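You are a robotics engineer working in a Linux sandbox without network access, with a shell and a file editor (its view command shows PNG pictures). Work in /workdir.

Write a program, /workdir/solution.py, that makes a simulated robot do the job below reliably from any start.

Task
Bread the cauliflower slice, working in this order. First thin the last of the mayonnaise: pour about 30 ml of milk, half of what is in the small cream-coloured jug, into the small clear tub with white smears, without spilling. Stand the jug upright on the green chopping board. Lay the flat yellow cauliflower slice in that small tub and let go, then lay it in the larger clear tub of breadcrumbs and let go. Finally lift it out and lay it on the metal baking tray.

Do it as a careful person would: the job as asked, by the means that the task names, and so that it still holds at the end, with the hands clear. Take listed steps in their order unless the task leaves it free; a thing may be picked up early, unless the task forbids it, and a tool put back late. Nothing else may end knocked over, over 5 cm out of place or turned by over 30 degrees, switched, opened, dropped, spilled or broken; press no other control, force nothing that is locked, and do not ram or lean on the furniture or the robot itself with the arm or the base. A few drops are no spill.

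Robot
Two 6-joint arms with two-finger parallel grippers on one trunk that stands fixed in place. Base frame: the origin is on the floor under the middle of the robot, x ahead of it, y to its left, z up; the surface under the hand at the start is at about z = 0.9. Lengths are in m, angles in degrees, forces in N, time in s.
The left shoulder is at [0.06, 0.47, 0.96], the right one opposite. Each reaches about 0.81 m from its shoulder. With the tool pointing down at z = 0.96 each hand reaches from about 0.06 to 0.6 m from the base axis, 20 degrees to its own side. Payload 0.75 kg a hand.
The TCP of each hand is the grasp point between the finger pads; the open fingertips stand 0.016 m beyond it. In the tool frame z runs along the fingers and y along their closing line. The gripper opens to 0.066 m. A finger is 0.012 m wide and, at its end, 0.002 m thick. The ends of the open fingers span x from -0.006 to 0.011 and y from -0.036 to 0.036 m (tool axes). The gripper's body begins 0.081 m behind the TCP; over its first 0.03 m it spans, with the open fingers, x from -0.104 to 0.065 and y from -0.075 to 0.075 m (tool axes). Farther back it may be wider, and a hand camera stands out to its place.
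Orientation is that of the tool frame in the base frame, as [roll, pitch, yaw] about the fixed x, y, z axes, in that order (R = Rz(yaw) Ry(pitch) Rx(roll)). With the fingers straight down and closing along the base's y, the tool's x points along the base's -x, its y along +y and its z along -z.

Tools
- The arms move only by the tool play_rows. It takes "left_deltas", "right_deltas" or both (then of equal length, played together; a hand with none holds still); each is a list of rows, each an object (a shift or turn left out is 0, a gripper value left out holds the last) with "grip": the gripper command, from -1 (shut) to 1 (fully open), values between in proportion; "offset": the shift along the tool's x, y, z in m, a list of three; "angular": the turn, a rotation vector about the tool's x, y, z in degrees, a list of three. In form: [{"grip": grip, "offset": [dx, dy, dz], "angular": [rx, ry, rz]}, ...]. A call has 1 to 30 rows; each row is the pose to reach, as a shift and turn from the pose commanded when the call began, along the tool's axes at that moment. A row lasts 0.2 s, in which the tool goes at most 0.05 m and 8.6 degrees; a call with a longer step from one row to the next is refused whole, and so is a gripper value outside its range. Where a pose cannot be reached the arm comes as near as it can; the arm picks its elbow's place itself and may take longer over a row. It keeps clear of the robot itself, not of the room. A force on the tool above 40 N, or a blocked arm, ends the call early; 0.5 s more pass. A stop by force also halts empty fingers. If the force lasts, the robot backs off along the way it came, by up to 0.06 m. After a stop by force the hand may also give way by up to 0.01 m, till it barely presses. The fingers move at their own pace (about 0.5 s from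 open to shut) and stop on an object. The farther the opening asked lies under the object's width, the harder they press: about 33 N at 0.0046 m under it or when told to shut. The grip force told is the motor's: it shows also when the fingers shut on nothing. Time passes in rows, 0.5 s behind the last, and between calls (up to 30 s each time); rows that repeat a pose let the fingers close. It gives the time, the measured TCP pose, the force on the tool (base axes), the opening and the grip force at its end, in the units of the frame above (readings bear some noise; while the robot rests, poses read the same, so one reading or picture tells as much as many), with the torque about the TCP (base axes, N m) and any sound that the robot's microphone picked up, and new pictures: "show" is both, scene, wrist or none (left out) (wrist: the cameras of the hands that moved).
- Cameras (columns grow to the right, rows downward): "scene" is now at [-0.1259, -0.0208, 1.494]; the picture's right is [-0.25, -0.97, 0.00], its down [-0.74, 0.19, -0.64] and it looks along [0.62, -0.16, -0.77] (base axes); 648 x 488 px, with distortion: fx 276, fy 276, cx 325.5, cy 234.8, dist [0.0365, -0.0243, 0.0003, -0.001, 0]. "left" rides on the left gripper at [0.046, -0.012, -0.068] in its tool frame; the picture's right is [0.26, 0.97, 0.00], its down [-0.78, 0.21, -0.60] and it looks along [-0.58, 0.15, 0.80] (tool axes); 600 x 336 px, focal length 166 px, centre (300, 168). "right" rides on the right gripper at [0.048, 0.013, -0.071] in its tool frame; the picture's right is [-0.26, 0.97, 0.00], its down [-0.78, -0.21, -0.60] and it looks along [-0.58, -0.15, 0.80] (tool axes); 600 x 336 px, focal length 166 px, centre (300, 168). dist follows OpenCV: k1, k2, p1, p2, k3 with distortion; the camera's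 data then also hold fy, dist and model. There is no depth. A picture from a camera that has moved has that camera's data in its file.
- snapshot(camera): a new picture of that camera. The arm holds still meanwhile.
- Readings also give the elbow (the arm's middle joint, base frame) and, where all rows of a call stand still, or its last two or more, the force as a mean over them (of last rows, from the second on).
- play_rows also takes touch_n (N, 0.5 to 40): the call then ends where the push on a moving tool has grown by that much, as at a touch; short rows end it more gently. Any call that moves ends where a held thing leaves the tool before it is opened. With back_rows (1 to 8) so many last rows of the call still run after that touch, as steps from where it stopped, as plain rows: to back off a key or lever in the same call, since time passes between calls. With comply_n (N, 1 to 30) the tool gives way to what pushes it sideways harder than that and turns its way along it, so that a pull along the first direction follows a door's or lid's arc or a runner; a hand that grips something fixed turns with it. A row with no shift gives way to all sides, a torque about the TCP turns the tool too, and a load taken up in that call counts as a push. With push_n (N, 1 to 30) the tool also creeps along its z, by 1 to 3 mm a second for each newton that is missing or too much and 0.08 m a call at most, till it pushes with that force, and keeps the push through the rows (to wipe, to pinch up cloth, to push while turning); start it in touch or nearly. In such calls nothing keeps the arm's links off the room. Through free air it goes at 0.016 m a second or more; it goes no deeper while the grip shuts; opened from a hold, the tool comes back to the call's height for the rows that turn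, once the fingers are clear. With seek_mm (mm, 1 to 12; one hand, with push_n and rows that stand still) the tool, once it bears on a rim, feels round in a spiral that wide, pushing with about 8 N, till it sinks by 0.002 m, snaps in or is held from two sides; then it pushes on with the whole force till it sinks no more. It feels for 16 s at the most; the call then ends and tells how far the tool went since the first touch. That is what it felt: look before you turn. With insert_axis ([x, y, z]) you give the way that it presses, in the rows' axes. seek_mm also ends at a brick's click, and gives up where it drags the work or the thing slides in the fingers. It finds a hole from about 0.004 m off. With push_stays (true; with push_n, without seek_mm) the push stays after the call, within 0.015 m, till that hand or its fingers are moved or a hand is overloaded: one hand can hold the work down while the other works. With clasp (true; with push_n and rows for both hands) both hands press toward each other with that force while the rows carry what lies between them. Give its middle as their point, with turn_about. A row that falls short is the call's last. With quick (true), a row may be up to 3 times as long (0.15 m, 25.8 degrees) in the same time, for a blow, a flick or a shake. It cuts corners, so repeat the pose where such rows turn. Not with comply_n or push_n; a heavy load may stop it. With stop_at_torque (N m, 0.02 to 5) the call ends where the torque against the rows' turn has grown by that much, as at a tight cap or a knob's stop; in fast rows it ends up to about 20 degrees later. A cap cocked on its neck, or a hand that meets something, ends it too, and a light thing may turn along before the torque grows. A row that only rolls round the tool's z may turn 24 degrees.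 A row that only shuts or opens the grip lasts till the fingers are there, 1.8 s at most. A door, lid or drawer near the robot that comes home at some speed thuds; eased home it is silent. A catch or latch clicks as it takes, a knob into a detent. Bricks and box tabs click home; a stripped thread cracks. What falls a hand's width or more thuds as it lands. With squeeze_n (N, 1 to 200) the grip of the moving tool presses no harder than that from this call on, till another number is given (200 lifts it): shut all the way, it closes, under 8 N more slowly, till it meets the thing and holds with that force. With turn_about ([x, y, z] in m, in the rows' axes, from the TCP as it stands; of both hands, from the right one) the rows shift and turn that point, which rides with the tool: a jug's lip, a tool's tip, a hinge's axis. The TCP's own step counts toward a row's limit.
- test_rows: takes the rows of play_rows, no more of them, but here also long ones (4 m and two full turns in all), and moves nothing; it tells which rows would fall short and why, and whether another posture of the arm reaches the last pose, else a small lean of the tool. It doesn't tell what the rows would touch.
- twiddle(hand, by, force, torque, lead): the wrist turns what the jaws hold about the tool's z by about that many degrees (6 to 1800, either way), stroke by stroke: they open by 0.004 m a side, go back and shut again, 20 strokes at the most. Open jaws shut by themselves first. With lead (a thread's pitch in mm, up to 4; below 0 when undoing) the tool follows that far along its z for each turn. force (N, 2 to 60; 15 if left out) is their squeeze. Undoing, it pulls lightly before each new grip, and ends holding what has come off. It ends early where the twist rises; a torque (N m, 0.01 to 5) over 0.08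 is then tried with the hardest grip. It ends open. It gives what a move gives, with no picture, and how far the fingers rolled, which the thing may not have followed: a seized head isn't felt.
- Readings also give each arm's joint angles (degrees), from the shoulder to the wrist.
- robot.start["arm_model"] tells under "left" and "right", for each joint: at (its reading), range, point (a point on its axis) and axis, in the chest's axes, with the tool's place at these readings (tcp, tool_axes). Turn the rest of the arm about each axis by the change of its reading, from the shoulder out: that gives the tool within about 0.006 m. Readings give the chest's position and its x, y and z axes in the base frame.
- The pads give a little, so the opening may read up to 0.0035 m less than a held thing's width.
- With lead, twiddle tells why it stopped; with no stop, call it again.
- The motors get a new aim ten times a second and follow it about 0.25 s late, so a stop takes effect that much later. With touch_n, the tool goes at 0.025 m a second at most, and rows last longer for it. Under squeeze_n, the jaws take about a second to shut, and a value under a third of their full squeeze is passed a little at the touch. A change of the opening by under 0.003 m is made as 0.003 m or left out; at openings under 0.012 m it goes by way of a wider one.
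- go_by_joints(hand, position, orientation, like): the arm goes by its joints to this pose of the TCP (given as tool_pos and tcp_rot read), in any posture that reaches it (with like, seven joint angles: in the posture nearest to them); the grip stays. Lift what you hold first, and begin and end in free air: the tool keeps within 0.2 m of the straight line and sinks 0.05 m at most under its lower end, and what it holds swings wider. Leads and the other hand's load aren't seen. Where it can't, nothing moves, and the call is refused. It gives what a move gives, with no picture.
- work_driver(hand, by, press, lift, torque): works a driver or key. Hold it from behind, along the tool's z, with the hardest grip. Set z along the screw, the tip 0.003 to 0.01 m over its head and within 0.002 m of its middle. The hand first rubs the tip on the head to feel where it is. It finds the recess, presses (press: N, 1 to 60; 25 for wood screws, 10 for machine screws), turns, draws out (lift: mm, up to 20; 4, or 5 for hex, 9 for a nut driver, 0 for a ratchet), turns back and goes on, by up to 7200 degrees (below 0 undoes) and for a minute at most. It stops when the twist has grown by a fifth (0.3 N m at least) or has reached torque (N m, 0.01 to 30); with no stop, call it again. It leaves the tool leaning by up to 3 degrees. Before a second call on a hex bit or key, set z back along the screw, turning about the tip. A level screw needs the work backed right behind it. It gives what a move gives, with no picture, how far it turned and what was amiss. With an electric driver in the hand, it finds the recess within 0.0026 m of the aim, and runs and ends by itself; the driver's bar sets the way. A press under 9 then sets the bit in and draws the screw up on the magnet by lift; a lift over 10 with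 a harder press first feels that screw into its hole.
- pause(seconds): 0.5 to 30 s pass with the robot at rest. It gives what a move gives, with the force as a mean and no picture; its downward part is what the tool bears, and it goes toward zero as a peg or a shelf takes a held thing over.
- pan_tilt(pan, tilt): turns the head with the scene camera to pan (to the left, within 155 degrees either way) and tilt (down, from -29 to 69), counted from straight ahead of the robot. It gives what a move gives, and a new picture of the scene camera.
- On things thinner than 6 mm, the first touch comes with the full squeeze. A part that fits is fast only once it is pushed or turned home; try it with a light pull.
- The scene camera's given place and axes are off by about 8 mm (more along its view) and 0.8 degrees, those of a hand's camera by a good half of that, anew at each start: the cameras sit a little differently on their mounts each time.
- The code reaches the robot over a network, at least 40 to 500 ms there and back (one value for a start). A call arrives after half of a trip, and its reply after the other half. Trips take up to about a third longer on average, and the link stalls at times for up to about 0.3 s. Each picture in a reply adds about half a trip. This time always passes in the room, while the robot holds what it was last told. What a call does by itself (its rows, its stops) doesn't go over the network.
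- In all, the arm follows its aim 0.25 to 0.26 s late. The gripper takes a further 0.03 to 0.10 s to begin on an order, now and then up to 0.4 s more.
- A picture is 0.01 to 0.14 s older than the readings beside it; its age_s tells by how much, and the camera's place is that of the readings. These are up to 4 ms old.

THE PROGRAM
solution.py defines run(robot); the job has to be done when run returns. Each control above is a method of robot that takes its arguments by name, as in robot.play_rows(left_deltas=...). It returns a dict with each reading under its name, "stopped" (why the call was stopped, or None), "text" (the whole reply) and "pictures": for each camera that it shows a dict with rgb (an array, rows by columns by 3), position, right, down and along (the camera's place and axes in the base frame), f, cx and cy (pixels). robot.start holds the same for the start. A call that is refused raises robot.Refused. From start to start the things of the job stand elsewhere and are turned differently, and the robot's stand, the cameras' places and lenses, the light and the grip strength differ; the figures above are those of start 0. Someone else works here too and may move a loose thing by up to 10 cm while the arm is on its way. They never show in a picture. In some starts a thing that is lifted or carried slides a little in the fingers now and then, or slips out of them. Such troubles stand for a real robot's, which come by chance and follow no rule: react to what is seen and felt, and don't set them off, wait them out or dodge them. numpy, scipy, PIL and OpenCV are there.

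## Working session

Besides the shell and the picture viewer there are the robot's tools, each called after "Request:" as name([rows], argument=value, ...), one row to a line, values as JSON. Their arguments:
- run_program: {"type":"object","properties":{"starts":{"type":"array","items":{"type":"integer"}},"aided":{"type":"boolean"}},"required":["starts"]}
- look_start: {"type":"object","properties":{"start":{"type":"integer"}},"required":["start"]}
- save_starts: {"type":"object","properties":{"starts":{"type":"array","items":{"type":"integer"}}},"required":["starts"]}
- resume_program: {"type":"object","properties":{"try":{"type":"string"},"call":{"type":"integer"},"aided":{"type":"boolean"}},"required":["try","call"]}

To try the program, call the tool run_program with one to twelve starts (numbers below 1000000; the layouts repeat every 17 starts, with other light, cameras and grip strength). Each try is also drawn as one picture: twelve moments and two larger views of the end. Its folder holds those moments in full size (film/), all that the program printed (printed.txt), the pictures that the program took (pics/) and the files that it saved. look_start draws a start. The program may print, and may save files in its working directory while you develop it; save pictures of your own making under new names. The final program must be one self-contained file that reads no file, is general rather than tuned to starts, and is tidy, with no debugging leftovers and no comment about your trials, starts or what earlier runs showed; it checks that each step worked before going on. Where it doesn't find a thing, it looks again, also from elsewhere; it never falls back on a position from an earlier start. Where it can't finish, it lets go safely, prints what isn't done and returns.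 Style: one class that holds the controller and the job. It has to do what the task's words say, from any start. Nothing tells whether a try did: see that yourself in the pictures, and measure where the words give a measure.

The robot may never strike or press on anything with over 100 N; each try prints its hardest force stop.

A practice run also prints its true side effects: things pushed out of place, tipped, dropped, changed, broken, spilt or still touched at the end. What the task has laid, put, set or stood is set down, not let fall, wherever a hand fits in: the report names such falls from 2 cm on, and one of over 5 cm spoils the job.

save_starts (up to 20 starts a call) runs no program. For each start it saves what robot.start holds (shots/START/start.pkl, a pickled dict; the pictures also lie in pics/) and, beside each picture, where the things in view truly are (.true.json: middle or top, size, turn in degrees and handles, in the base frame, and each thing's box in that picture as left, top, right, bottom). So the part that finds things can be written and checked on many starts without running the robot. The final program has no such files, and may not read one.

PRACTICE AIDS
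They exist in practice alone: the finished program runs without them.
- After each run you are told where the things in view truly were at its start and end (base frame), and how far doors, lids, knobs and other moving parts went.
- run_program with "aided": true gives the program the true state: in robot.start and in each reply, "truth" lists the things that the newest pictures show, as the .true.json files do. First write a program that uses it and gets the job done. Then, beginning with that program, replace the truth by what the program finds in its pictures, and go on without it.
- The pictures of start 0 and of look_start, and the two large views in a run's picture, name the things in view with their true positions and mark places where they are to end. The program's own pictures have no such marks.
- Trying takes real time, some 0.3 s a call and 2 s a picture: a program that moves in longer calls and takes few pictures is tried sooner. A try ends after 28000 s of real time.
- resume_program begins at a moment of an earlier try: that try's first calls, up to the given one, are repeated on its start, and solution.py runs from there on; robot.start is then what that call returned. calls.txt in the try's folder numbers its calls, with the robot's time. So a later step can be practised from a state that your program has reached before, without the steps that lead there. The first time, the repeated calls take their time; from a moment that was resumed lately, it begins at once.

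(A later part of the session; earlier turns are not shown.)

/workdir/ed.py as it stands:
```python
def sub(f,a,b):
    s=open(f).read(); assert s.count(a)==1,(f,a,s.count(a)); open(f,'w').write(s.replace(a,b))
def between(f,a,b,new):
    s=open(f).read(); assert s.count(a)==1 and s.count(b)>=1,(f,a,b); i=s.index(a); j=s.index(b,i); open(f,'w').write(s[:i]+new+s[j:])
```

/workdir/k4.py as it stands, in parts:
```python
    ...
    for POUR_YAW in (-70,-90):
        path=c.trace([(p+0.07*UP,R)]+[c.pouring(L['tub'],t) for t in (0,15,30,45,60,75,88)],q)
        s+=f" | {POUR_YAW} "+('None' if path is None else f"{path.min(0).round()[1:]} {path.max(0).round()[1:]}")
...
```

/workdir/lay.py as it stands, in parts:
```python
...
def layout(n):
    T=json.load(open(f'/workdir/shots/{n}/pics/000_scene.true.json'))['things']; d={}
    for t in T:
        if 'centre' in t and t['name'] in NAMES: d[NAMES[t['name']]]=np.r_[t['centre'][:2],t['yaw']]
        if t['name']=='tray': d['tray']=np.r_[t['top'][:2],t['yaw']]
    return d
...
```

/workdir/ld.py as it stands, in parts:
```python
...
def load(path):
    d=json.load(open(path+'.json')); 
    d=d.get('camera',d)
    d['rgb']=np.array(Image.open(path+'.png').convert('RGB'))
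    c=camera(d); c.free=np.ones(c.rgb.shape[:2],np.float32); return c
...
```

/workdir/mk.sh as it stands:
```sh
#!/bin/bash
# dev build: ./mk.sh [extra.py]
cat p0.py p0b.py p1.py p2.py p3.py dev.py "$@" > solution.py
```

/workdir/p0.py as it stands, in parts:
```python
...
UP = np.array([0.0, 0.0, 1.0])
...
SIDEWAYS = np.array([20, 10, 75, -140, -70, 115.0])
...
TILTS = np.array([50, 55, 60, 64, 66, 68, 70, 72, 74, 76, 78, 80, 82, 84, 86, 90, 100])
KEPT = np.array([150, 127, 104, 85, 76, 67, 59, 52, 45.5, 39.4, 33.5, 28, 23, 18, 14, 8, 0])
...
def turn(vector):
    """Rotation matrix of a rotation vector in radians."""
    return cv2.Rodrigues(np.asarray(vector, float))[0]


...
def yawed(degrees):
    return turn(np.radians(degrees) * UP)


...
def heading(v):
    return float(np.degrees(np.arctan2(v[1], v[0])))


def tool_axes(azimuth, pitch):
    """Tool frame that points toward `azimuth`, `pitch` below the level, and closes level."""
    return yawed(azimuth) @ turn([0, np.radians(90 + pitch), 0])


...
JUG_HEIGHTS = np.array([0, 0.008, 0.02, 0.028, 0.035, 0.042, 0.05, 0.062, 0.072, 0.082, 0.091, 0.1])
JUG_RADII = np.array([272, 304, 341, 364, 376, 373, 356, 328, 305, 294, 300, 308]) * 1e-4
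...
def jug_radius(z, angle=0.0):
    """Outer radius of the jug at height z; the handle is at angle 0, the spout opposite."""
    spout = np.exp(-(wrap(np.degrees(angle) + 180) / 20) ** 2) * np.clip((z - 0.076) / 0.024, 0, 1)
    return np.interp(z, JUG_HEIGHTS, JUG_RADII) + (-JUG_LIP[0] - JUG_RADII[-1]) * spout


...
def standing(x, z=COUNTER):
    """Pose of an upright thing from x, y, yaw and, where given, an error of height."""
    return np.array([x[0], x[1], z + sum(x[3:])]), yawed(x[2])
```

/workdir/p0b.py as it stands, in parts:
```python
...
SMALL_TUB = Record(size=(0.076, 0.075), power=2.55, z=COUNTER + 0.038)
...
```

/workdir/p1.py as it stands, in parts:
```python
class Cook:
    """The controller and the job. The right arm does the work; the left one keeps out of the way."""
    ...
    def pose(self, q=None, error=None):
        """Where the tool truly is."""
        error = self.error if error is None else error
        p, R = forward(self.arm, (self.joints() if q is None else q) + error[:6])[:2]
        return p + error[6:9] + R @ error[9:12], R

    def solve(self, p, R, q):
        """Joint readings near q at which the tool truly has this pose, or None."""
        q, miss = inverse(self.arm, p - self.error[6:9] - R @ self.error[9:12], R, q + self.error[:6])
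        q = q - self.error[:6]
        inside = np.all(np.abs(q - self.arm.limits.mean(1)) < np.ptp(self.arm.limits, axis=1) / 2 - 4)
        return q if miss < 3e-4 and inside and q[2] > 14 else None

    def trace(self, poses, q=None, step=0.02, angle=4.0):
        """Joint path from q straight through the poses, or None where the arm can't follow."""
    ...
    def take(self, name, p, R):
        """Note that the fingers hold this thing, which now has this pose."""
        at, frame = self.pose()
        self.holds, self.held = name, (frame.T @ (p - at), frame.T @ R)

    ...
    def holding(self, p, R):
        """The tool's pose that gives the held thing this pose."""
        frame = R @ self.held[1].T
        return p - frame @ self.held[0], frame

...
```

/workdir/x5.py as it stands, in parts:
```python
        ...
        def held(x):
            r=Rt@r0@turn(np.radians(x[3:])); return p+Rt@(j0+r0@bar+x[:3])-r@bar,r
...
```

View /workdir/v/m.png

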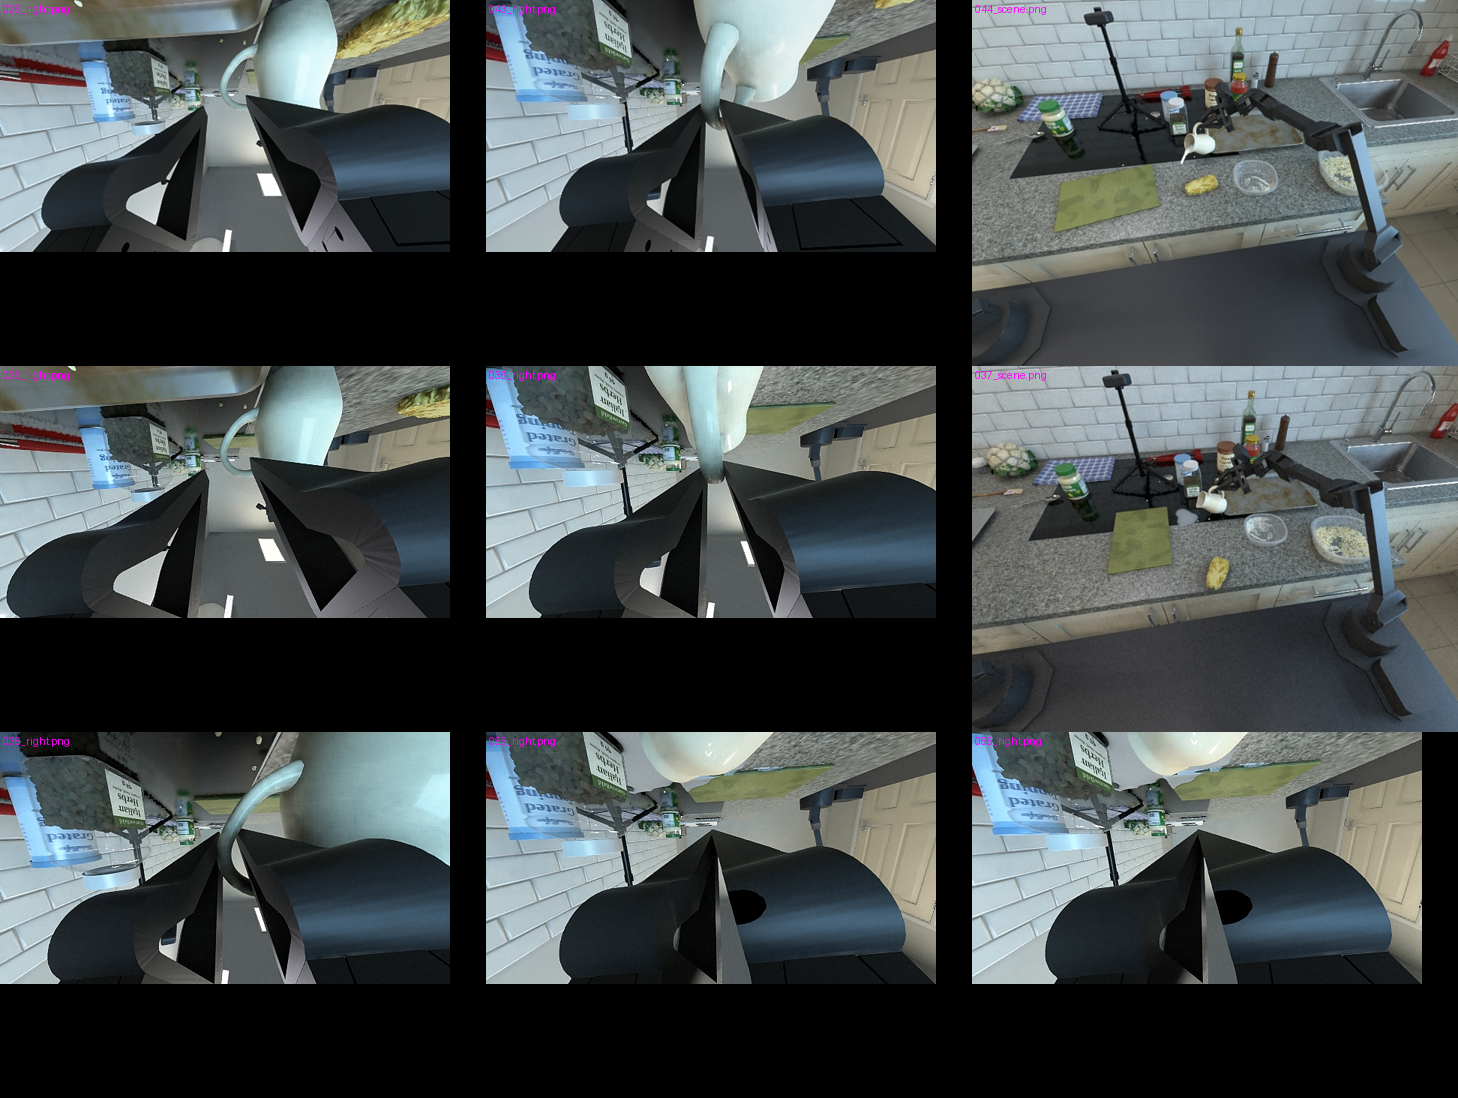

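```bash
cd /workdir && cat lay.py ld.py; ./mk.sh; cat > k9.py <<'EOF'
from ld import *
from lay import layout
np.set_printoptions(suppress=True,linewidth=200,precision=3)
c=Cook.__new__(Cook); vars(c).update(pickle.load(open('runs/021_start43/state1.pkl','rb'))); c.error=c.error*0
print(c.arm.limits, c.arm.points, c.arm.axes, c.arm.tcp, c.arm.zero)
for n in range(17):
    L=layout(n); print(n,{k:np.round(v,2).tolist() for k,v in L.items()}, 'jug',np.linalg.norm(L['jug'][:2]-[0.02,0]-c.shoulder[:2]).round(2),round(heading(L['jug'][:2]-[0.02,0]-c.shoulder[:2])),'tub',np.linalg.norm(L['tub'][:2]-c.shoulder[:2]).round(2),round(heading(L['tub'][:2]-c.shoulder[:2])))
EOF
python k9.py
```

```text
import json,numpy as np
NAMES={'milk jug':'jug','mayonnaise tub':'tub','narrow cauliflower slice':'slice','crumb tub':'crumbs','chopping board':'board'}
def layout(n):
    T=json.load(open(f'/workdir/shots/{n}/pics/000_scene.true.json'))['things']; d={}
    for t in T:
        if 'centre' in t and t['name'] in NAMES: d[NAMES[t['name']]]=np.r_[t['centre'][:2],t['yaw']]
        if t['name']=='tray': d['tray']=np.r_[t['top'][:2],t['yaw']]
    return d
if __name__=='__main__':
    for n in range(17):
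        d=layout(n); print(n,' '.join(f"{k} {v[0]:.3f},{v[1]:.3f},{v[2]:.0f} |" for k,v in sorted(d.items())))
import json,numpy as np
from PIL import Image
exec(open('/workdir/p0.py').read()+open('/workdir/p0b.py').read()); exec(open('/workdir/x0.py').read())
from lay import layout
def load(path):
    d=json.load(open(path+'.json')); 
    d=d.get('camera',d)
    d['rgb']=np.array(Image.open(path+'.png').convert('RGB'))
    c=camera(d); c.free=np.ones(c.rgb.shape[:2],np.float32); return c
import pickle
exec(open('/workdir/p1.py').read()+open('/workdir/p2.py').read()+open('/workdir/p3.py').read()); Cook.note=lambda s,*w:None
def offline(n=0):
    return Cook(Record(start=pickle.load(open(f'/workdir/shots/{n}/start.pkl','rb'))))
[[-175.  175.]
 [-104.   70.]
 [   2.  178.]
 [-175.  175.]
 [-105.  126.]
 [-175.  175.]] [[ 0.06  -0.47   0.912]
 [ 0.06  -0.47   0.96 ]
 [ 0.037 -0.477  1.265]
 [ 0.222 -0.423  1.32 ]
 [ 0.314 -0.396  1.347]
 [ 0.314 -0.397  1.243]] [[ 0.     0.     1.   ]
 [-0.278  0.961  0.   ]
 [-0.278  0.961  0.   ]
 [ 0.924  0.267  0.275]
 [-0.278  0.961 -0.001]
 [-0.007 -0.003 -1.   ]] [ 0.313 -0.397  1.148] [ 16.14 -15.65  89.71  -0.08 106.4   16.11]
0 {'jug': [0.52, -0.04, 0.0], 'tub': [0.42, -0.17, -90.0], 'slice': [0.3, -0.01, 67.0], 'tray': [0.67, -0.25, -90.0], 'crumbs': [0.34, -0.48, -87.0], 'board': [0.39, 0.21, 16.0]} jug 0.61 44 tub 0.47 40
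1 {'jug': [0.52, -0.09, 0.0], 'tub': [0.39, -0.25, -84.0], 'slice': [0.39, -0.06, -120.0], 'tray': [0.67, -0.3, -90.0], 'crumbs': [0.36, -0.52, -123.0], 'board': [0.4, 0.24, -79.0]} jug 0.58 41 tub 0.4 34
2 {'jug': [0.52, -0.14, 0.0], 'tub': [0.42, -0.27, -90.0], 'slice': [0.35, -0.04, -116.0], 'tray': [0.67, -0.35, -90.0], 'crumbs': [0.32, -0.53, 1.0], 'board': [0.42, 0.22, -140.0]} jug 0.55 37 tub 0.41 29
3 {'jug': [0.52, -0.04, 0.0], 'tub': [0.3, -0.18, 111.0], 'slice': [0.28, 0.0, -2.0], 'tray': [0.67, -0.25, -90.0], 'board': [0.35, 0.29, 178.0], 'crumbs': [0.35, -0.41, -88.0]} jug 0.61 44 tub 0.38 51
4 {'jug': [0.52, -0.04, 0.0], 'tub': [0.42, -0.17, -90.0], 'slice': [0.36, 0.0, 146.0], 'tray': [0.67, -0.25, -90.0], 'crumbs': [0.34, -0.41, 80.0], 'board': [0.4, 0.27, 33.0]} jug 0.61 44 tub 0.47 40
5 {'jug': [0.57, -0.14, 0.0], 'tub': [0.42, -0.28, 177.0], 'slice': [0.34, -0.11, -108.0], 'tray': [0.72, -0.35, -90.0], 'crumbs': [0.38, -0.53, -1.0], 'board': [0.4, 0.2, 82.0]} jug 0.59 34 tub 0.41 28
6 {'jug': [0.52, -0.19, 0.0], 'tub': [0.35, -0.3, 177.0], 'slice': [0.27, -0.12, -70.0], 'tray': [0.67, -0.4, -90.0], 'crumbs': [0.36, -0.55, -121.0], 'board': [0.4, 0.15, 65.0]} jug 0.52 33 tub 0.34 31
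7 {'jug': [0.57, -0.14, 0.0], 'tub': [0.38, -0.29, 179.0], 'slice': [0.36, -0.1, 66.0], 'tray': [0.72, -0.35, -90.0], 'crumbs': [0.38, -0.52, 9.0], 'board': [0.44, 0.23, 162.0]} jug 0.59 34 tub 0.36 29
8 {'jug': [0.57, -0.09, 0.0], 'tub': [0.5, -0.22, -180.0], 'slice': [0.33, -0.05, -93.0], 'tray': [0.72, -0.3, -90.0], 'crumbs': [0.4, -0.52, -94.0], 'board': [0.44, 0.25, -155.0]} jug 0.62 38 tub 0.5 30
9 {'jug': [0.52, -0.14, 0.0], 'tub': [0.42, -0.28, 173.0], 'slice': [0.28, -0.08, -25.0], 'tray': [0.67, -0.35, -90.0], 'crumbs': [0.33, -0.52, 173.0]} jug 0.55 37 tub 0.41 28
10 {'jug': [0.52, -0.09, 0.0], 'tub': [0.31, -0.23, 95.0], 'slice': [0.34, -0.04, 127.0], 'tray': [0.67, -0.3, -90.0], 'crumbs': [0.33, -0.49, 114.0], 'board': [0.47, 0.17, 6.0]} jug 0.58 41 tub 0.35 44
11 {'jug': [0.52, -0.04, 0.0], 'tub': [0.42, -0.17, -90.0], 'slice': [0.38, -0.04, -171.0], 'tray': [0.67, -0.25, -90.0], 'crumbs': [0.33, -0.42, -2.0], 'board': [0.38, 0.27, 10.0]} jug 0.61 44 tub 0.47 40
12 {'jug': [0.52, -0.14, 0.0], 'tub': [0.42, -0.28, -179.0], 'slice': [0.34, -0.13, -91.0], 'tray': [0.67, -0.35, -90.0], 'board': [0.36, 0.18, 154.0], 'crumbs': [0.32, -0.57, 92.0]} jug 0.55 37 tub 0.41 28
13 {'jug': [0.52, -0.04, 0.0], 'tub': [0.4, -0.18, -4.0], 'slice': [0.39, -0.01, -106.0], 'tray': [0.67, -0.25, -90.0], 'board': [0.36, 0.31, -176.0], 'crumbs': [0.34, -0.43, 54.0]} jug 0.61 44 tub 0.45 40
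14 {'jug': [0.52, -0.04, 0.0], 'tub': [0.42, -0.17, -90.0], 'slice': [0.31, -0.01, -153.0], 'tray': [0.67, -0.25, -90.0], 'crumbs': [0.35, -0.39, -74.0], 'board': [0.46, 0.23, 8.0]} jug 0.61 44 tub 0.47 40
15 {'jug': [0.52, -0.04, 0.0], 'tub': [0.42, -0.18, 171.0], 'slice': [0.28, 0.02, 148.0], 'tray': [0.67, -0.25, -90.0], 'board': [0.37, 0.32, -164.0], 'crumbs': [0.37, -0.47, 91.0]} jug 0.61 44 tub 0.46 39
16 {'jug': [0.52, -0.09, 0.0], 'tub': [0.38, -0.24, -10.0], 'slice': [0.39, -0.06, -74.0], 'tray': [0.67, -0.3, -90.0], 'board': [0.4, 0.25, 99.0], 'crumbs': [0.35, -0.57, -91.0]} jug 0.58 41 tub 0.39 37
```

```bash
cd /workdir; grep -ln "ml\b\|1e6" t*.py k*.py | head; grep -l "1e6" *.py | head -3 | xargs -I{} sh -c 'echo == {}; cat {} | head -30'; grep -h "first drop" runs/0{19,21}*/log.txt | cut -d' ' -f2-; grep -hE "floor|TRUE milk|first" runs/021_start45/log.txt | sed -n 8,48p | cut -c1-90
```

```text
t3.py
t8.py
== t3.py
exec(open('p0.py').read())
def volume(tilt,wall=0.003,floor=0.004,side=0):
    g=0.001
    x,y,z=np.meshgrid(np.arange(-.04,.04,g)+g/2,np.arange(-.04,.04,g)+g/2,np.arange(floor,.1,g)+g/2,indexing='ij')
    ins=np.hypot(x,y)<jug_radius(z,np.arctan2(y,x))-wall
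    P=np.stack([x[ins],y[ins],z[ins]],1)
    out=[]
    for t in tilt:
        t=np.radians(t); up=np.array([np.sin(t),0,np.cos(t)])
        zz=np.linspace(0.06,0.1,41); lip=(np.stack([-(jug_radius(zz,np.pi)-wall),0*zz,zz],1)@up).max()
        out.append(((P@up)<lip).sum()*g**3*1e6)
    return np.round(out,1)
T=np.arange(60,101,2); print(T)
for w in (0.002,0.003,0.004): print(w,volume(T,w))
== t8.py
exec(open('p0.py').read()+open('p1.py').read()+open('x0.py').read())
pools=pickle.load(open('runs/015_start0/pools.pkl','rb'))
a=np.linspace(0,2*np.pi,120,endpoint=False)
def ring(cx,cy,z,A,B,n):
    r=(np.abs(np.cos(a)/A)**n+np.abs(np.sin(a)/B)**n)**(-1/n)
    return np.c_[cx+r*np.cos(a),cy+r*np.sin(a),z+0*a]
tags=[73,76,79,82,86,100]
# x: cx cy n ratio, scene shift 2, then z,A per tag
x=np.r_[.422,-.173,2.8,1.02,0,0,np.tile([.908,.056],6)]
def pts(x,k,j): return ring(x[0]+x[4]*(j==2),x[1]+x[5]*(j==2),x[6+2*k],x[7+2*k],x[7+2*k]*x[3],x[2])
for reach in (6,3,2,2):
    obs=[]
    for k,t in enumerate(tags):
        for j,cam in enumerate([c for tg,c in pools if tg==t]):
            P=pts(x,k,j); u=project(cam,P); tg=unit(np.roll(u,-1,0)-np.roll(u,1,0)); n=tg[:,::-1]*[1,-1]; n*=np.sign(((u-u.mean(0))*n).sum(1))[:,None]
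            e,f=find_edges(blur(cam.rgb.mean(2),.5),u,n,reach if j<2 else 1.5); ok=in_view(cam,u,6)&(f>(20 if j<2 else 25))
            obs.append((k,j,cam,ok,e,n))
    res=lambda x:np.concatenate([((project(cam,pts(x,k,j))-e)*n).sum(1)[ok]/(.4 if j<2 else .25) for k,j,cam,ok,e,n in obs]+[x[4:6]/.0005])
    r=least_squares(res,x,loss='cauchy',x_scale=np.r_[.001,.001,.1,.01,.001,.001,[.001]*12]); x=r.x
print(np.round(x[:6],4),np.median(abs(r.fun))); Z=x[6::2]; A=x[7::2]; print(np.round(Z,5),np.round(A,5))
from scipy.special import gamma
area=4*A*A*x[3]*gamma(1+1/x[2])**2/gamma(1+2/x[2]); print(area*1e4, np.r_[0,np.cumsum((area[1:]+area[:-1])/2*np.diff(Z))]*1e6)
first drop 69.7 fill 60 last 79.2
first drop 69.0 fill 63 last 78.4
first drop 70.4 fill 58 last 80.1
first drop 71.6 fill 54 last 81.5
first drop 69.1 fill 63 last 78.5
first drop 71.6 fill 53 last 81.5
first drop 70.3 fill 58 last 80.0
first drop 69.0 fill 63 last 78.4
first drop 70.6 fill 57 last 80.3
first drop 70.6 fill 57 last 80.2
first drop 69.1 fill 63 last 78.5
first drop 70.4 fill 58 last 80.0
first drop 70.3 fill 58 last 79.9
first drop 71.7 fill 53 last 81.7
first drop 69.0 fill 63 last 78.3
first drop 71.7 fill 53 last 81.7
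      TRUE milk jug [0.503, -0.196, 1.022] -14.0 54 [0.946, 1.099]
      TRUE milk jug [0.502, -0.196, 1.022] -14.0 55 [0.946, 1.099]
83.3 floor 56.1 1.25 1.21
      TRUE milk jug [0.502, -0.196, 1.022] -14.0 57 [0.946, 1.098]
85.8 floor 57.4 1.251 1.21
      TRUE milk jug [0.502, -0.196, 1.022] -14.0 58 [0.946, 1.098]
88.4 floor 58.6 1.25 1.2
      TRUE milk jug [0.502, -0.196, 1.022] -15.0 59 [0.946, 1.097]
91.0 floor 60.2 1.246 1.2
      TRUE milk jug [0.501, -0.195, 1.022] -14.0 60 [0.947, 1.097]
93.3 floor 61.2 1.249 1.2
      TRUE milk jug [0.5, -0.195, 1.021] -15.0 61 [0.946, 1.095]
95.9 floor 62.1 1.247 1.2
      TRUE milk jug [0.499, -0.195, 1.02] -15.0 63 [0.946, 1.095]
98.4 floor 63.6 1.249 1.2
      TRUE milk jug [0.498, -0.195, 1.019] -14.0 64 [0.945, 1.093]
101.0 floor 64.7 1.246 1.2
      TRUE milk jug [0.499, -0.194, 1.019] -14.0 65 [0.945, 1.092]
103.5 floor 66.2 1.244 1.19
      TRUE milk jug [0.498, -0.194, 1.018] -15.0 66 [0.945, 1.091]
      TRUE milk jug [0.498, -0.194, 1.018] -15.0 67 [0.945, 1.091]
106.0 floor 67.1 1.244 1.2
      TRUE milk jug [0.496, -0.194, 1.018] -14.0 68 [0.946, 1.091]
108.6 floor 68.5 1.246 1.2
      TRUE milk jug [0.496, -0.194, 1.018] -14.0 69 [0.946, 1.09]
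111.2 floor 69.9 1.242 1.2
      TRUE milk jug [0.495, -0.193, 1.018] -15.0 70 [0.947, 1.089]
113.8 floor 71.2 1.312 1.33
113.8 first drop 70.6 fill 57 last 80.2
      TRUE milk jug [0.495, -0.194, 1.016] -16.0 72 [0.946, 1.087]
116.4 floor 72.7 1.377 1.38
      TRUE milk jug [0.494, -0.193, 1.016] -16.0 73 [0.947, 1.086]
118.9 floor 73.8 1.328 1.33
      TRUE milk jug [0.493, -0.194, 1.016] -15.0 74 [0.946, 1.085]
121.6 floor 74.8 1.312 1.29
      TRUE milk jug [0.492, -0.193, 1.016] -16.0 76 [0.948, 1.084]
124.4 floor 76.3 1.653 1.74
      TRUE milk jug [0.491, -0.193, 1.016] -15.0 77 [0.948, 1.083]
127.1 floor 77.3 1.83 1.91
      TRUE milk jug [0.49, -0.193, 1.016] -16.0 78 [0.949, 1.083]
129.9 floor 78.4 1.951 1.98
```

```bash
cd /workdir && cat > t29.py <<'EOF'
exec(open('p0.py').read())
def volume(tilt,wall=0.003,floor=0.004,az=180):
    g=0.001
    x,y,z=np.meshgrid(np.arange(-.04,.04,g)+g/2,np.arange(-.04,.04,g)+g/2,np.arange(floor,.1,g)+g/2,indexing='ij')
    ins=np.hypot(x,y)<jug_radius(z,np.arctan2(y,x))-wall
    P=np.stack([x[ins],y[ins],z[ins]],1); out=[]; a=np.radians(az)
    for t in tilt:
        t=np.radians(t); up=np.array([-np.sin(t)*np.cos(a),-np.sin(t)*np.sin(a),np.cos(t)])
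        zz=np.linspace(0.06,0.1,41); r=jug_radius(zz,a)-wall; lip=(np.stack([r*np.cos(a),r*np.sin(a),zz],1)@up).max()
        out.append(((P@up)<lip).sum()*g**3*1e6)
    return np.round(out,1)
np.set_printoptions(linewidth=200,suppress=True)
print(TILTS); print(KEPT)
for w in (0.003,0.004):
  for az in (180,90): print(w,az,volume(TILTS,w,az=az))
EOF
python t29.py
cat > k10.py <<'EOF'
from ld import *
from lay import layout
np.set_printoptions(suppress=True,linewidth=200,precision=3)
c=Cook.__new__(Cook); vars(c).update(pickle.load(open('runs/021_start43/state1.pkl','rb'))); c.error=c.error*0
NECK=np.array([0,0,0.083])
HAND=np.array([[x,y,-0.081] for x in (-0.104,0.065) for y in (-0.075,0.075)]+[[0.02,0.073,-0.05],[0.0145,0.047,-0.018]])
import sys
PITCH,PH,FWD=map(float,sys.argv[1:4])
def pouring(tub,tilt):
    outlet=heading(c.held[1][1])-FWD
    lean=yawed(PH)@turn([0,np.radians(tilt),0]); R=lean@yawed(-outlet)
    foot=-lean@[JUG_RADII[-1],0,0.1]
    p,F=c.holding(foot,R)
    low=min((np.c_[JUG_RADII,0*JUG_RADII,JUG_HEIGHTS]@lean[2]).min()+foot[2]-np.interp(tilt,(0,50),(0.042,0.022)), (HAND@F[2]).min()+p[2]-0.012)
    return p+np.r_[tub[:2],SMALL_TUB.z-low]-yawed(PH)@[0.012,0,0],F,SMALL_TUB.z-low
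for n in (0,1,3,5,6,8,10):
    L=layout(n); jug=np.r_[L['jug'][:2]-[0.02,0],0]; radial=heading(jug[:2]-c.shoulder[:2])
    az=np.clip(radial-12,-40,40); R=tool_axes(az,PITCH); p=standing(jug)[0]+NECK-R@[0.0025,0,0.003]
    q=c.solve(p-0.1*R[:,2],R,np.array([radial,30,70,-20,40,20])); path=c.trace([(p,R)],q); q1=path[-1]
    c.joints=lambda:q1; c.take('jug',*standing(jug))
    lift=c.trace([(p+0.09*UP,R)],q1)
    U=pouring(L['tub'],0); qU=c.solve(U[0]+0.01*UP,U[1],SIDEWAYS)
    tl=[];zs=[]
    for s in np.linspace(0,1,11):
        P,F=c.pose(lift[-1]+s*(qU-lift[-1])); tl.append(np.degrees(np.arccos((F@c.held[1])[2,2]))); zs.append((P+F@c.held[0])[2])
    pp=c.trace([pouring(L['tub'],t)[:2] for t in (0,15,30,45,60,75,92)],qU)
    print(n,'view',q.round(),'grip',q1.round(),'lift',lift[-1].round(),'U',qU.round(),'flip tilt',round(max(tl)),'z',round(min(zs),3))
    if pp is not None: print('    pour min',pp.min(0).round(),'max',pp.max(0).round(),'lip z',[round(pouring(L['tub'],t)[2],3) for t in (50,70,80,90)], 'tool z',pouring(L['tub'],80)[1][:,2])
EOF
python k10.py 33 185 15
```

```text
[ 50  55  60  64  66  68  70  72  74  76  78  80  82  84  86  90 100]
[150.  127.  104.   85.   76.   67.   59.   52.   45.5  39.4  33.5  28.   23.   18.   14.    8.    0. ]
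0.003 180 [161.1 135.5 106.9  84.   73.2  63.   55.6  48.8  42.4  36.7  30.6  25.9  21.7  17.7  14.    8.2   2.8]
0.003 90 [186.8 165.6 140.8 118.6 107.4  96.5  85.7  75.4  65.5  56.2  46.6  38.1  29.9  22.5  16.3   9.5   1.3]
0.004 180 [154.5 130.8 104.   82.   71.6  61.6  54.4  47.8  41.6  36.   30.1  25.4  21.3  17.4  13.8   8.1   2.7]
0.004 90 [178.5 159.2 136.3 115.4 104.7  94.2  83.7  73.8  64.1  55.   45.7  37.3  29.4  22.2  16.1   9.3   1.2]
0 view [ 53.   6. 104. -50.  22.  59.] grip [ 49.  23.  89. -51.  18.  59.] lift [ 49.  19.  79. -29.  30.  34.] U [  18.   26.   68. -123.  -90.   86.] flip tilt 38 z 0.99
    pour min [  18.    5.   70. -125.  -89.  -57.] max [ 24.  26. 125. -59. -39.  84.] lip z [np.float64(1.022), np.float64(0.991), np.float64(0.978), np.float64(0.988)] tool z [ 0.426  0.85  -0.308]
1 view [ 50.  -0. 112. -54.  22.  64.] grip [ 46.  18.  99. -61.  16.  69.] lift [ 46.  12.  88. -32.  27.  38.] U [   9.   16.   84. -124.  -94.   76.] flip tilt 35 z 0.99
    pour min [   9.   -4.   85. -125.  -93.  -55.] max [ 12.  16. 136. -69. -49.  75.] lip z [np.float64(1.022), np.float64(0.991), np.float64(0.978), np.float64(0.988)] tool z [ 0.426  0.85  -0.308]
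3 view [ 53.   6. 104. -50.  22.  59.] grip [ 49.  23.  89. -51.  18.  59.] lift [ 49.  19.  79. -29.  30.  34.] U [  22.    3.  100. -122.  -81.   80.] flip tilt 33 z 0.99
    pour min [  22.  -14.  102. -123.  -80.  -70.] max [ 36.   4. 146. -42. -32.  78.] lip z [np.float64(1.022), np.float64(0.991), np.float64(0.978), np.float64(0.988)] tool z [ 0.426  0.85  -0.308]
5 view [ 43.   1. 110. -53.  22.  62.] grip [ 39.  19.  96. -58.  16.  66.] lift [ 39.  14.  86. -31.  28.  37.] U [   4.   21.   76. -125. -100.   76.] flip tilt 38 z 0.99
    pour min [   4.    0.   77. -126.  -98.  -51.] max [  4.  21. 131. -76. -55.  74.] lip z [np.float64(1.022), np.float64(0.991), np.float64(0.978), np.float64(0.988)] tool z [ 0.426  0.85  -0.308]
6 view [ 43. -11. 124. -58.  23.  69.] grip [ 38.   8. 113. -77.  15.  86.] lift [ 38.   1. 103. -37.  25.  44.] U [   3.    8.   94. -126.  -97.   70.] flip tilt 32 z 0.99
    pour min [   1.  -11.   96. -126.  -96.  -53.] max [  3.   8. 144. -77. -57.  69.] lip z [np.float64(1.022), np.float64(0.991), np.float64(0.978), np.float64(0.988)] tool z [ 0.426  0.85  -0.308]Traceback (most recent call last):
  File "/workdir/k10.py", line 25, in <module>
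    P,F=c.pose(lift[-1]+s*(qU-lift[-1])); tl.append(np.degrees(np.arccos((F@c.held[1])[2,2]))); zs.append((P+F@c.held[0])[2])
                           ~~^~~~~~~~~
TypeError: unsupported operand type(s) for -: 'NoneType' and 'float'
```

```bash
cd /workdir && python - <<'EOF'
from ed import *
sub('k10.py',"az=np.clip(radial-12,-40,40)","az=np.clip(radial-22,-40,40)")
sub('k10.py',"""U=pouring(L['tub'],0); qU=c.solve(U[0]+0.01*UP,U[1],SIDEWAYS)""","""P=c.pose(lift[-1])[0]; qU=c.solve(P,tool_axes(radial+30,PITCH),SIDEWAYS)""")
sub('k10.py',"p+0.09*UP","p+0.07*UP")
EOF
python k10.py 25 172 15 | sed 's/np.float64//g'
```

```text
0 view [ 60.   9. 107. -84.  34. 101.] grip [ 53.  25.  91. -87.  28. 100.] lift [ 53.  20.  85. -66.  30.  77.] U [  33.   23.   81. -113.  -40.   98.] flip tilt 11 z 0.97
    pour min [  15.    3.   82. -115.  -77.  -60.] max [ 31.  22. 127. -52. -36.  95.] lip z [(1.022), (0.991), (0.978), (0.984)] tool z [ 0.494  0.815 -0.304]
1 view [ 58.   4. 115. -86.  35. 104.] grip [ 50.  20. 101. -93.  28. 108.] lift [ 50.  14.  94. -72.  30.  84.] U [  29.   17.   90. -109.  -40.   93.] flip tilt 7 z 0.97
    pour min [   5.   -6.   92. -115.  -84.  -55.] max [ 26.  15. 138. -64. -45.  90.] lip z [(1.022), (0.991), (0.978), (0.984)] tool z [ 0.494  0.815 -0.304]
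3 view [ 60.   9. 107. -84.  34. 101.] grip [ 53.  25.  91. -87.  28. 100.] lift [ 53.  20.  85. -66.  30.  77.] U [  33.   23.   81. -113.  -40.   98.] flip tilt 11 z 0.97
    pour min [  19.  -15.   85. -112.  -71.  -76.] max [ 39.  20. 148. -31. -29.  95.] lip z [(1.022), (0.991), (0.978), (0.984)] tool z [ 0.494  0.815 -0.304]
5 view [ 51.   5. 113. -85.  35. 103.] grip [ 43.  21.  98. -91.  28. 106.] lift [ 43.  16.  92. -70.  30.  82.] U [  22.   19.   88. -110.  -40.   94.] flip tilt 8 z 0.97
    pour min [   0.   -2.   89. -117.  -89.  -51.] max [ 20.  17. 133. -72. -45.  91.] lip z [(1.022), (0.991), (0.978), (0.984)] tool z [ 0.494  0.815 -0.304]
6 view [ 54.  -6. 127. -87.  38. 108.] grip [  44.   10.  115. -101.   30.  118.] lift [ 44.   4. 108. -78.  30.  92.] U [  19.    7.  105. -104.  -40.   86.] flip tilt 3 z 0.97
    pour min [  -2.  -14.  106. -117.  -89.  -52.] max [ 16.   6. 146. -74. -46.  83.] lip z [(1.022), (0.991), (0.978), (0.984)] tool z [ 0.494  0.815 -0.304]
8 view [ 54.  10. 106. -83.  34. 100.] grip [ 47.  26.  90. -86.  28.  99.] lift [ 47.  21.  84. -66.  30.  76.] U [  27.   24.   79. -113.  -40.   99.] flip tilt 11 z 0.97
    pour min [   7.   12.   65. -117.  -87.  -48.] max [ 24.  31. 115. -69. -44.  96.] lip z [(1.022), (0.991), (0.978), (0.984)] tool z [ 0.494  0.815 -0.304]
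10 view [ 58.   4. 115. -86.  35. 104.] grip [ 50.  20. 101. -93.  28. 108.] lift [ 50.  14.  94. -72.  30.  84.] U [  29.   17.   90. -109.  -40.   93.] flip tilt 7 z 0.97
    pour min [  10.  -19.   93. -114.  -79.  -61.] max [ 27.  15. 151. -53. -39.  90.] lip z [(1.022), (0.991), (0.978), (0.984)] tool z [ 0.494  0.815 -0.304]
```

```bash
cd /workdir && for s in 024_start43 024_start48 024_start52 024_start54 024_start47; do echo == $s; grep -E "LIFT|STOP" runs/$s/log.txt | cut -c1-120; done; for s in 025_start43 025_start52 025_start47; do echo == $s; grep -E "held|grip|jug down|STOP|MISHAP" runs/$s/log.txt | cut -c1-120|head -14; done; echo; grep -E "held \[" runs/026*/log.txt | cut -d/ -f2- | cut -c1-100 | head -40
```

```text
== 024_start43
129.5 STOP stopped in row 9 (right hand): the held thing left the tool; the commanded pose is now the measured one [-0.3
130.6 LIFT 0 False 0.0 ([0.491, -0.152, 0.95], -105.0, 0)
149.4 LIFT 1 True 0.0592 ([0.49, -0.152, 1.018], -105.0, 0)
170.0 LIFT 2 True 0.0572 ([0.492, -0.149, 1.013], -104.0, 10)
188.8 LIFT 3 True 0.058 ([0.494, -0.139, 1.018], -104.0, 3)
210.8 LIFT 4 True 0.0578 ([0.495, -0.137, 1.017], -104.0, 5)
233.0 LIFT 5 True 0.0576 ([0.498, -0.135, 1.017], -104.0, 6)
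252.1 LIFT 6 True 0.0572 ([0.5, -0.127, 1.015], -104.0, 13)
270.3 LIFT 7 True 0.0578 ([0.503, -0.116, 1.016], -103.0, 7)
== 024_start48
115.4 LIFT 0 True 0.0594 ([0.488, -0.062, 1.018], -107.0, 1)
132.7 LIFT 1 True 0.0572 ([0.484, -0.064, 1.017], -110.0, 2)
149.1 LIFT 2 True 0.0587 ([0.483, -0.063, 1.019], -110.0, 0)
165.6 LIFT 3 True 0.0583 ([0.483, -0.063, 1.019], -110.0, 0)
183.2 LIFT 4 True 0.0581 ([0.481, -0.064, 1.021], -110.0, 0)
200.4 LIFT 5 True 0.0592 ([0.481, -0.066, 1.02], -110.0, 1)
216.9 LIFT 6 True 0.0603 ([0.479, -0.067, 0.996], -109.0, 3)
236.4 LIFT 7 True 0.0583 ([0.477, -0.068, 1.017], -108.0, 2)
== 024_start52
117.1 LIFT 0 True 0.0598 ([0.486, -0.111, 1.017], -99.0, 1)
136.1 LIFT 1 True 0.0589 ([0.485, -0.111, 1.02], -99.0, 0)
153.1 LIFT 2 True 0.0577 ([0.484, -0.113, 1.016], -100.0, 1)
174.2 LIFT 3 True 0.0591 ([0.482, -0.113, 1.02], -99.0, 0)
191.2 LIFT 4 True 0.0577 ([0.481, -0.115, 1.017], -100.0, 1)
210.0 LIFT 5 True 0.0575 ([0.481, -0.117, 1.018], -100.0, 1)
227.2 STOP stopped in row 10 (right hand): the held thing left the tool; the commanded pose is now the measured one [-1.
228.1 LIFT 6 False 0.0 ([0.484, -0.11, 0.95], -99.0, 0)
246.5 LIFT 7 True 0.0568 ([0.485, -0.114, 1.015], -97.0, 5)
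== 024_start54
122.1 LIFT 0 True 0.059 ([0.494, -0.059, 1.021], -103.0, 0)
140.2 LIFT 1 True 0.0583 ([0.494, -0.06, 1.019], -103.0, 0)
161.0 LIFT 2 True 0.0588 ([0.493, -0.061, 1.021], -104.0, 1)
181.7 LIFT 3 True 0.0583 ([0.491, -0.061, 1.018], -103.0, 0)
201.7 LIFT 4 True 0.0581 ([0.493, -0.062, 1.02], -104.0, 1)
221.8 LIFT 5 True 0.0583 ([0.494, -0.062, 1.02], -104.0, 1)
242.3 LIFT 6 True 0.0581 ([0.493, -0.063, 1.019], -104.0, 1)
261.0 LIFT 7 True 0.0581 ([0.494, -0.065, 1.019], -105.0, 0)
== 024_start47
== 025_start43
66.7 grip 0.011
88.9 jug down [ 3.5 -3.2  6.1] [ 42.  15. 112.  75. -34. -69.]
127.6 grip 0.0592
130.6 held [ -3.3   1.1 -22.5] [ 0.5 -1.7  2. ] 0.73
143.3 held [ 2.1 -2.2 -5.9] [ 0.   2.4 -0.9] 0.49
143.3 held [-7.7 -3.5 -9.9] [ 5.7 14.8 -2.9] 0.52
154.2 MISHAP the small tub is not where it was
154.2 held [2.4 1.1 0.1] [ 0.6  6.8 -3.6] 0.51
164.4 held [-4.1 -3.7 -7.8] [ 0.  -2.7  1.4] 0.47
164.4 held [  7.2  -4.9 -10. ] [-0.7  7.5 -6.6] 0.52
175.3 MISHAP the small tub is not where it was
175.3 held [-2.7 -1.4  3.1] [3.2 7.  0.4] 0.51
185.4 held [-5.9 -3.  -5.6] [ 1.1  0.1 -2.7] 0.51
195.8 MISHAP the small tub is not where it was
== 025_start52
58.5 grip 0.011
80.7 jug down [ 3.1 -2.6  7.6] [ 48.  20. 104.  85. -37. -71.]
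117.7 grip 0.0584
120.5 held [ 3.2  0.6 -1.2] [-1.2  0.3 -1.9] 0.72
132.8 held [ 4.  -0.2 -3.5] [ 2.3 11.6 -0.9] 0.61
256.8 held [ 5.6 -1.2 -5.4] [ 3.2 13.5 -0.8] 0.64
262.1 jug down [-0.9  0.2  9.1] [ 59.  44.  56.  43.  23. -46.]
== 025_start47
34.5 MISHAP a place that the arm needs is out of its reach
44.9 MISHAP a place that the arm needs is out of its reach
82.1 grip 0.0109
103.8 jug down [ 4.5 -3.3 11.1] [ 52.  25.  95.  92. -44. -80.]
145.7 grip 0.0591
148.3 held [-1.1  0.6 -1. ] [-0.1  0.6  1.5] 0.68
159.4 held [ 2.6  0.1 -3.3] [ 2.9 15.  -4.3] 0.62
193.9 MISHAP the milk doesn't cover the tub's floor
206.1 held [ 4.   0.7 -3.6] [-0.   9.6 -4.3] 0.44
206.1 held [  3.4  -1.7 -11. ] [ 0.7 -4.4 -3. ] 0.47
206.1 held [ 9.  -9.4  4. ] [ 3.6 12.7 -0.8] 0.49
214.7 jug down [-0.4  0.3 13.7] [ 71.  49.  45.  35.  24. -38.]

026_start48/log.txt:91.2 held [-0.   2.1  0.8] [-0.5  0.7 -0.3] 0.62
026_start54/log.txt:97.0 held [-0.2  1.4  0.2] [-0.8 -0.3  0.6] 0.65
026_start54/log.txt:138.0 held [-0.5  0.5 -0.7] [-0.3  0.2  0.7] 0.66
026_start59/log.txt:99.0 held [-0.2 -0.9 -0.8] [0.4 1.4 4.1] 0.7
```

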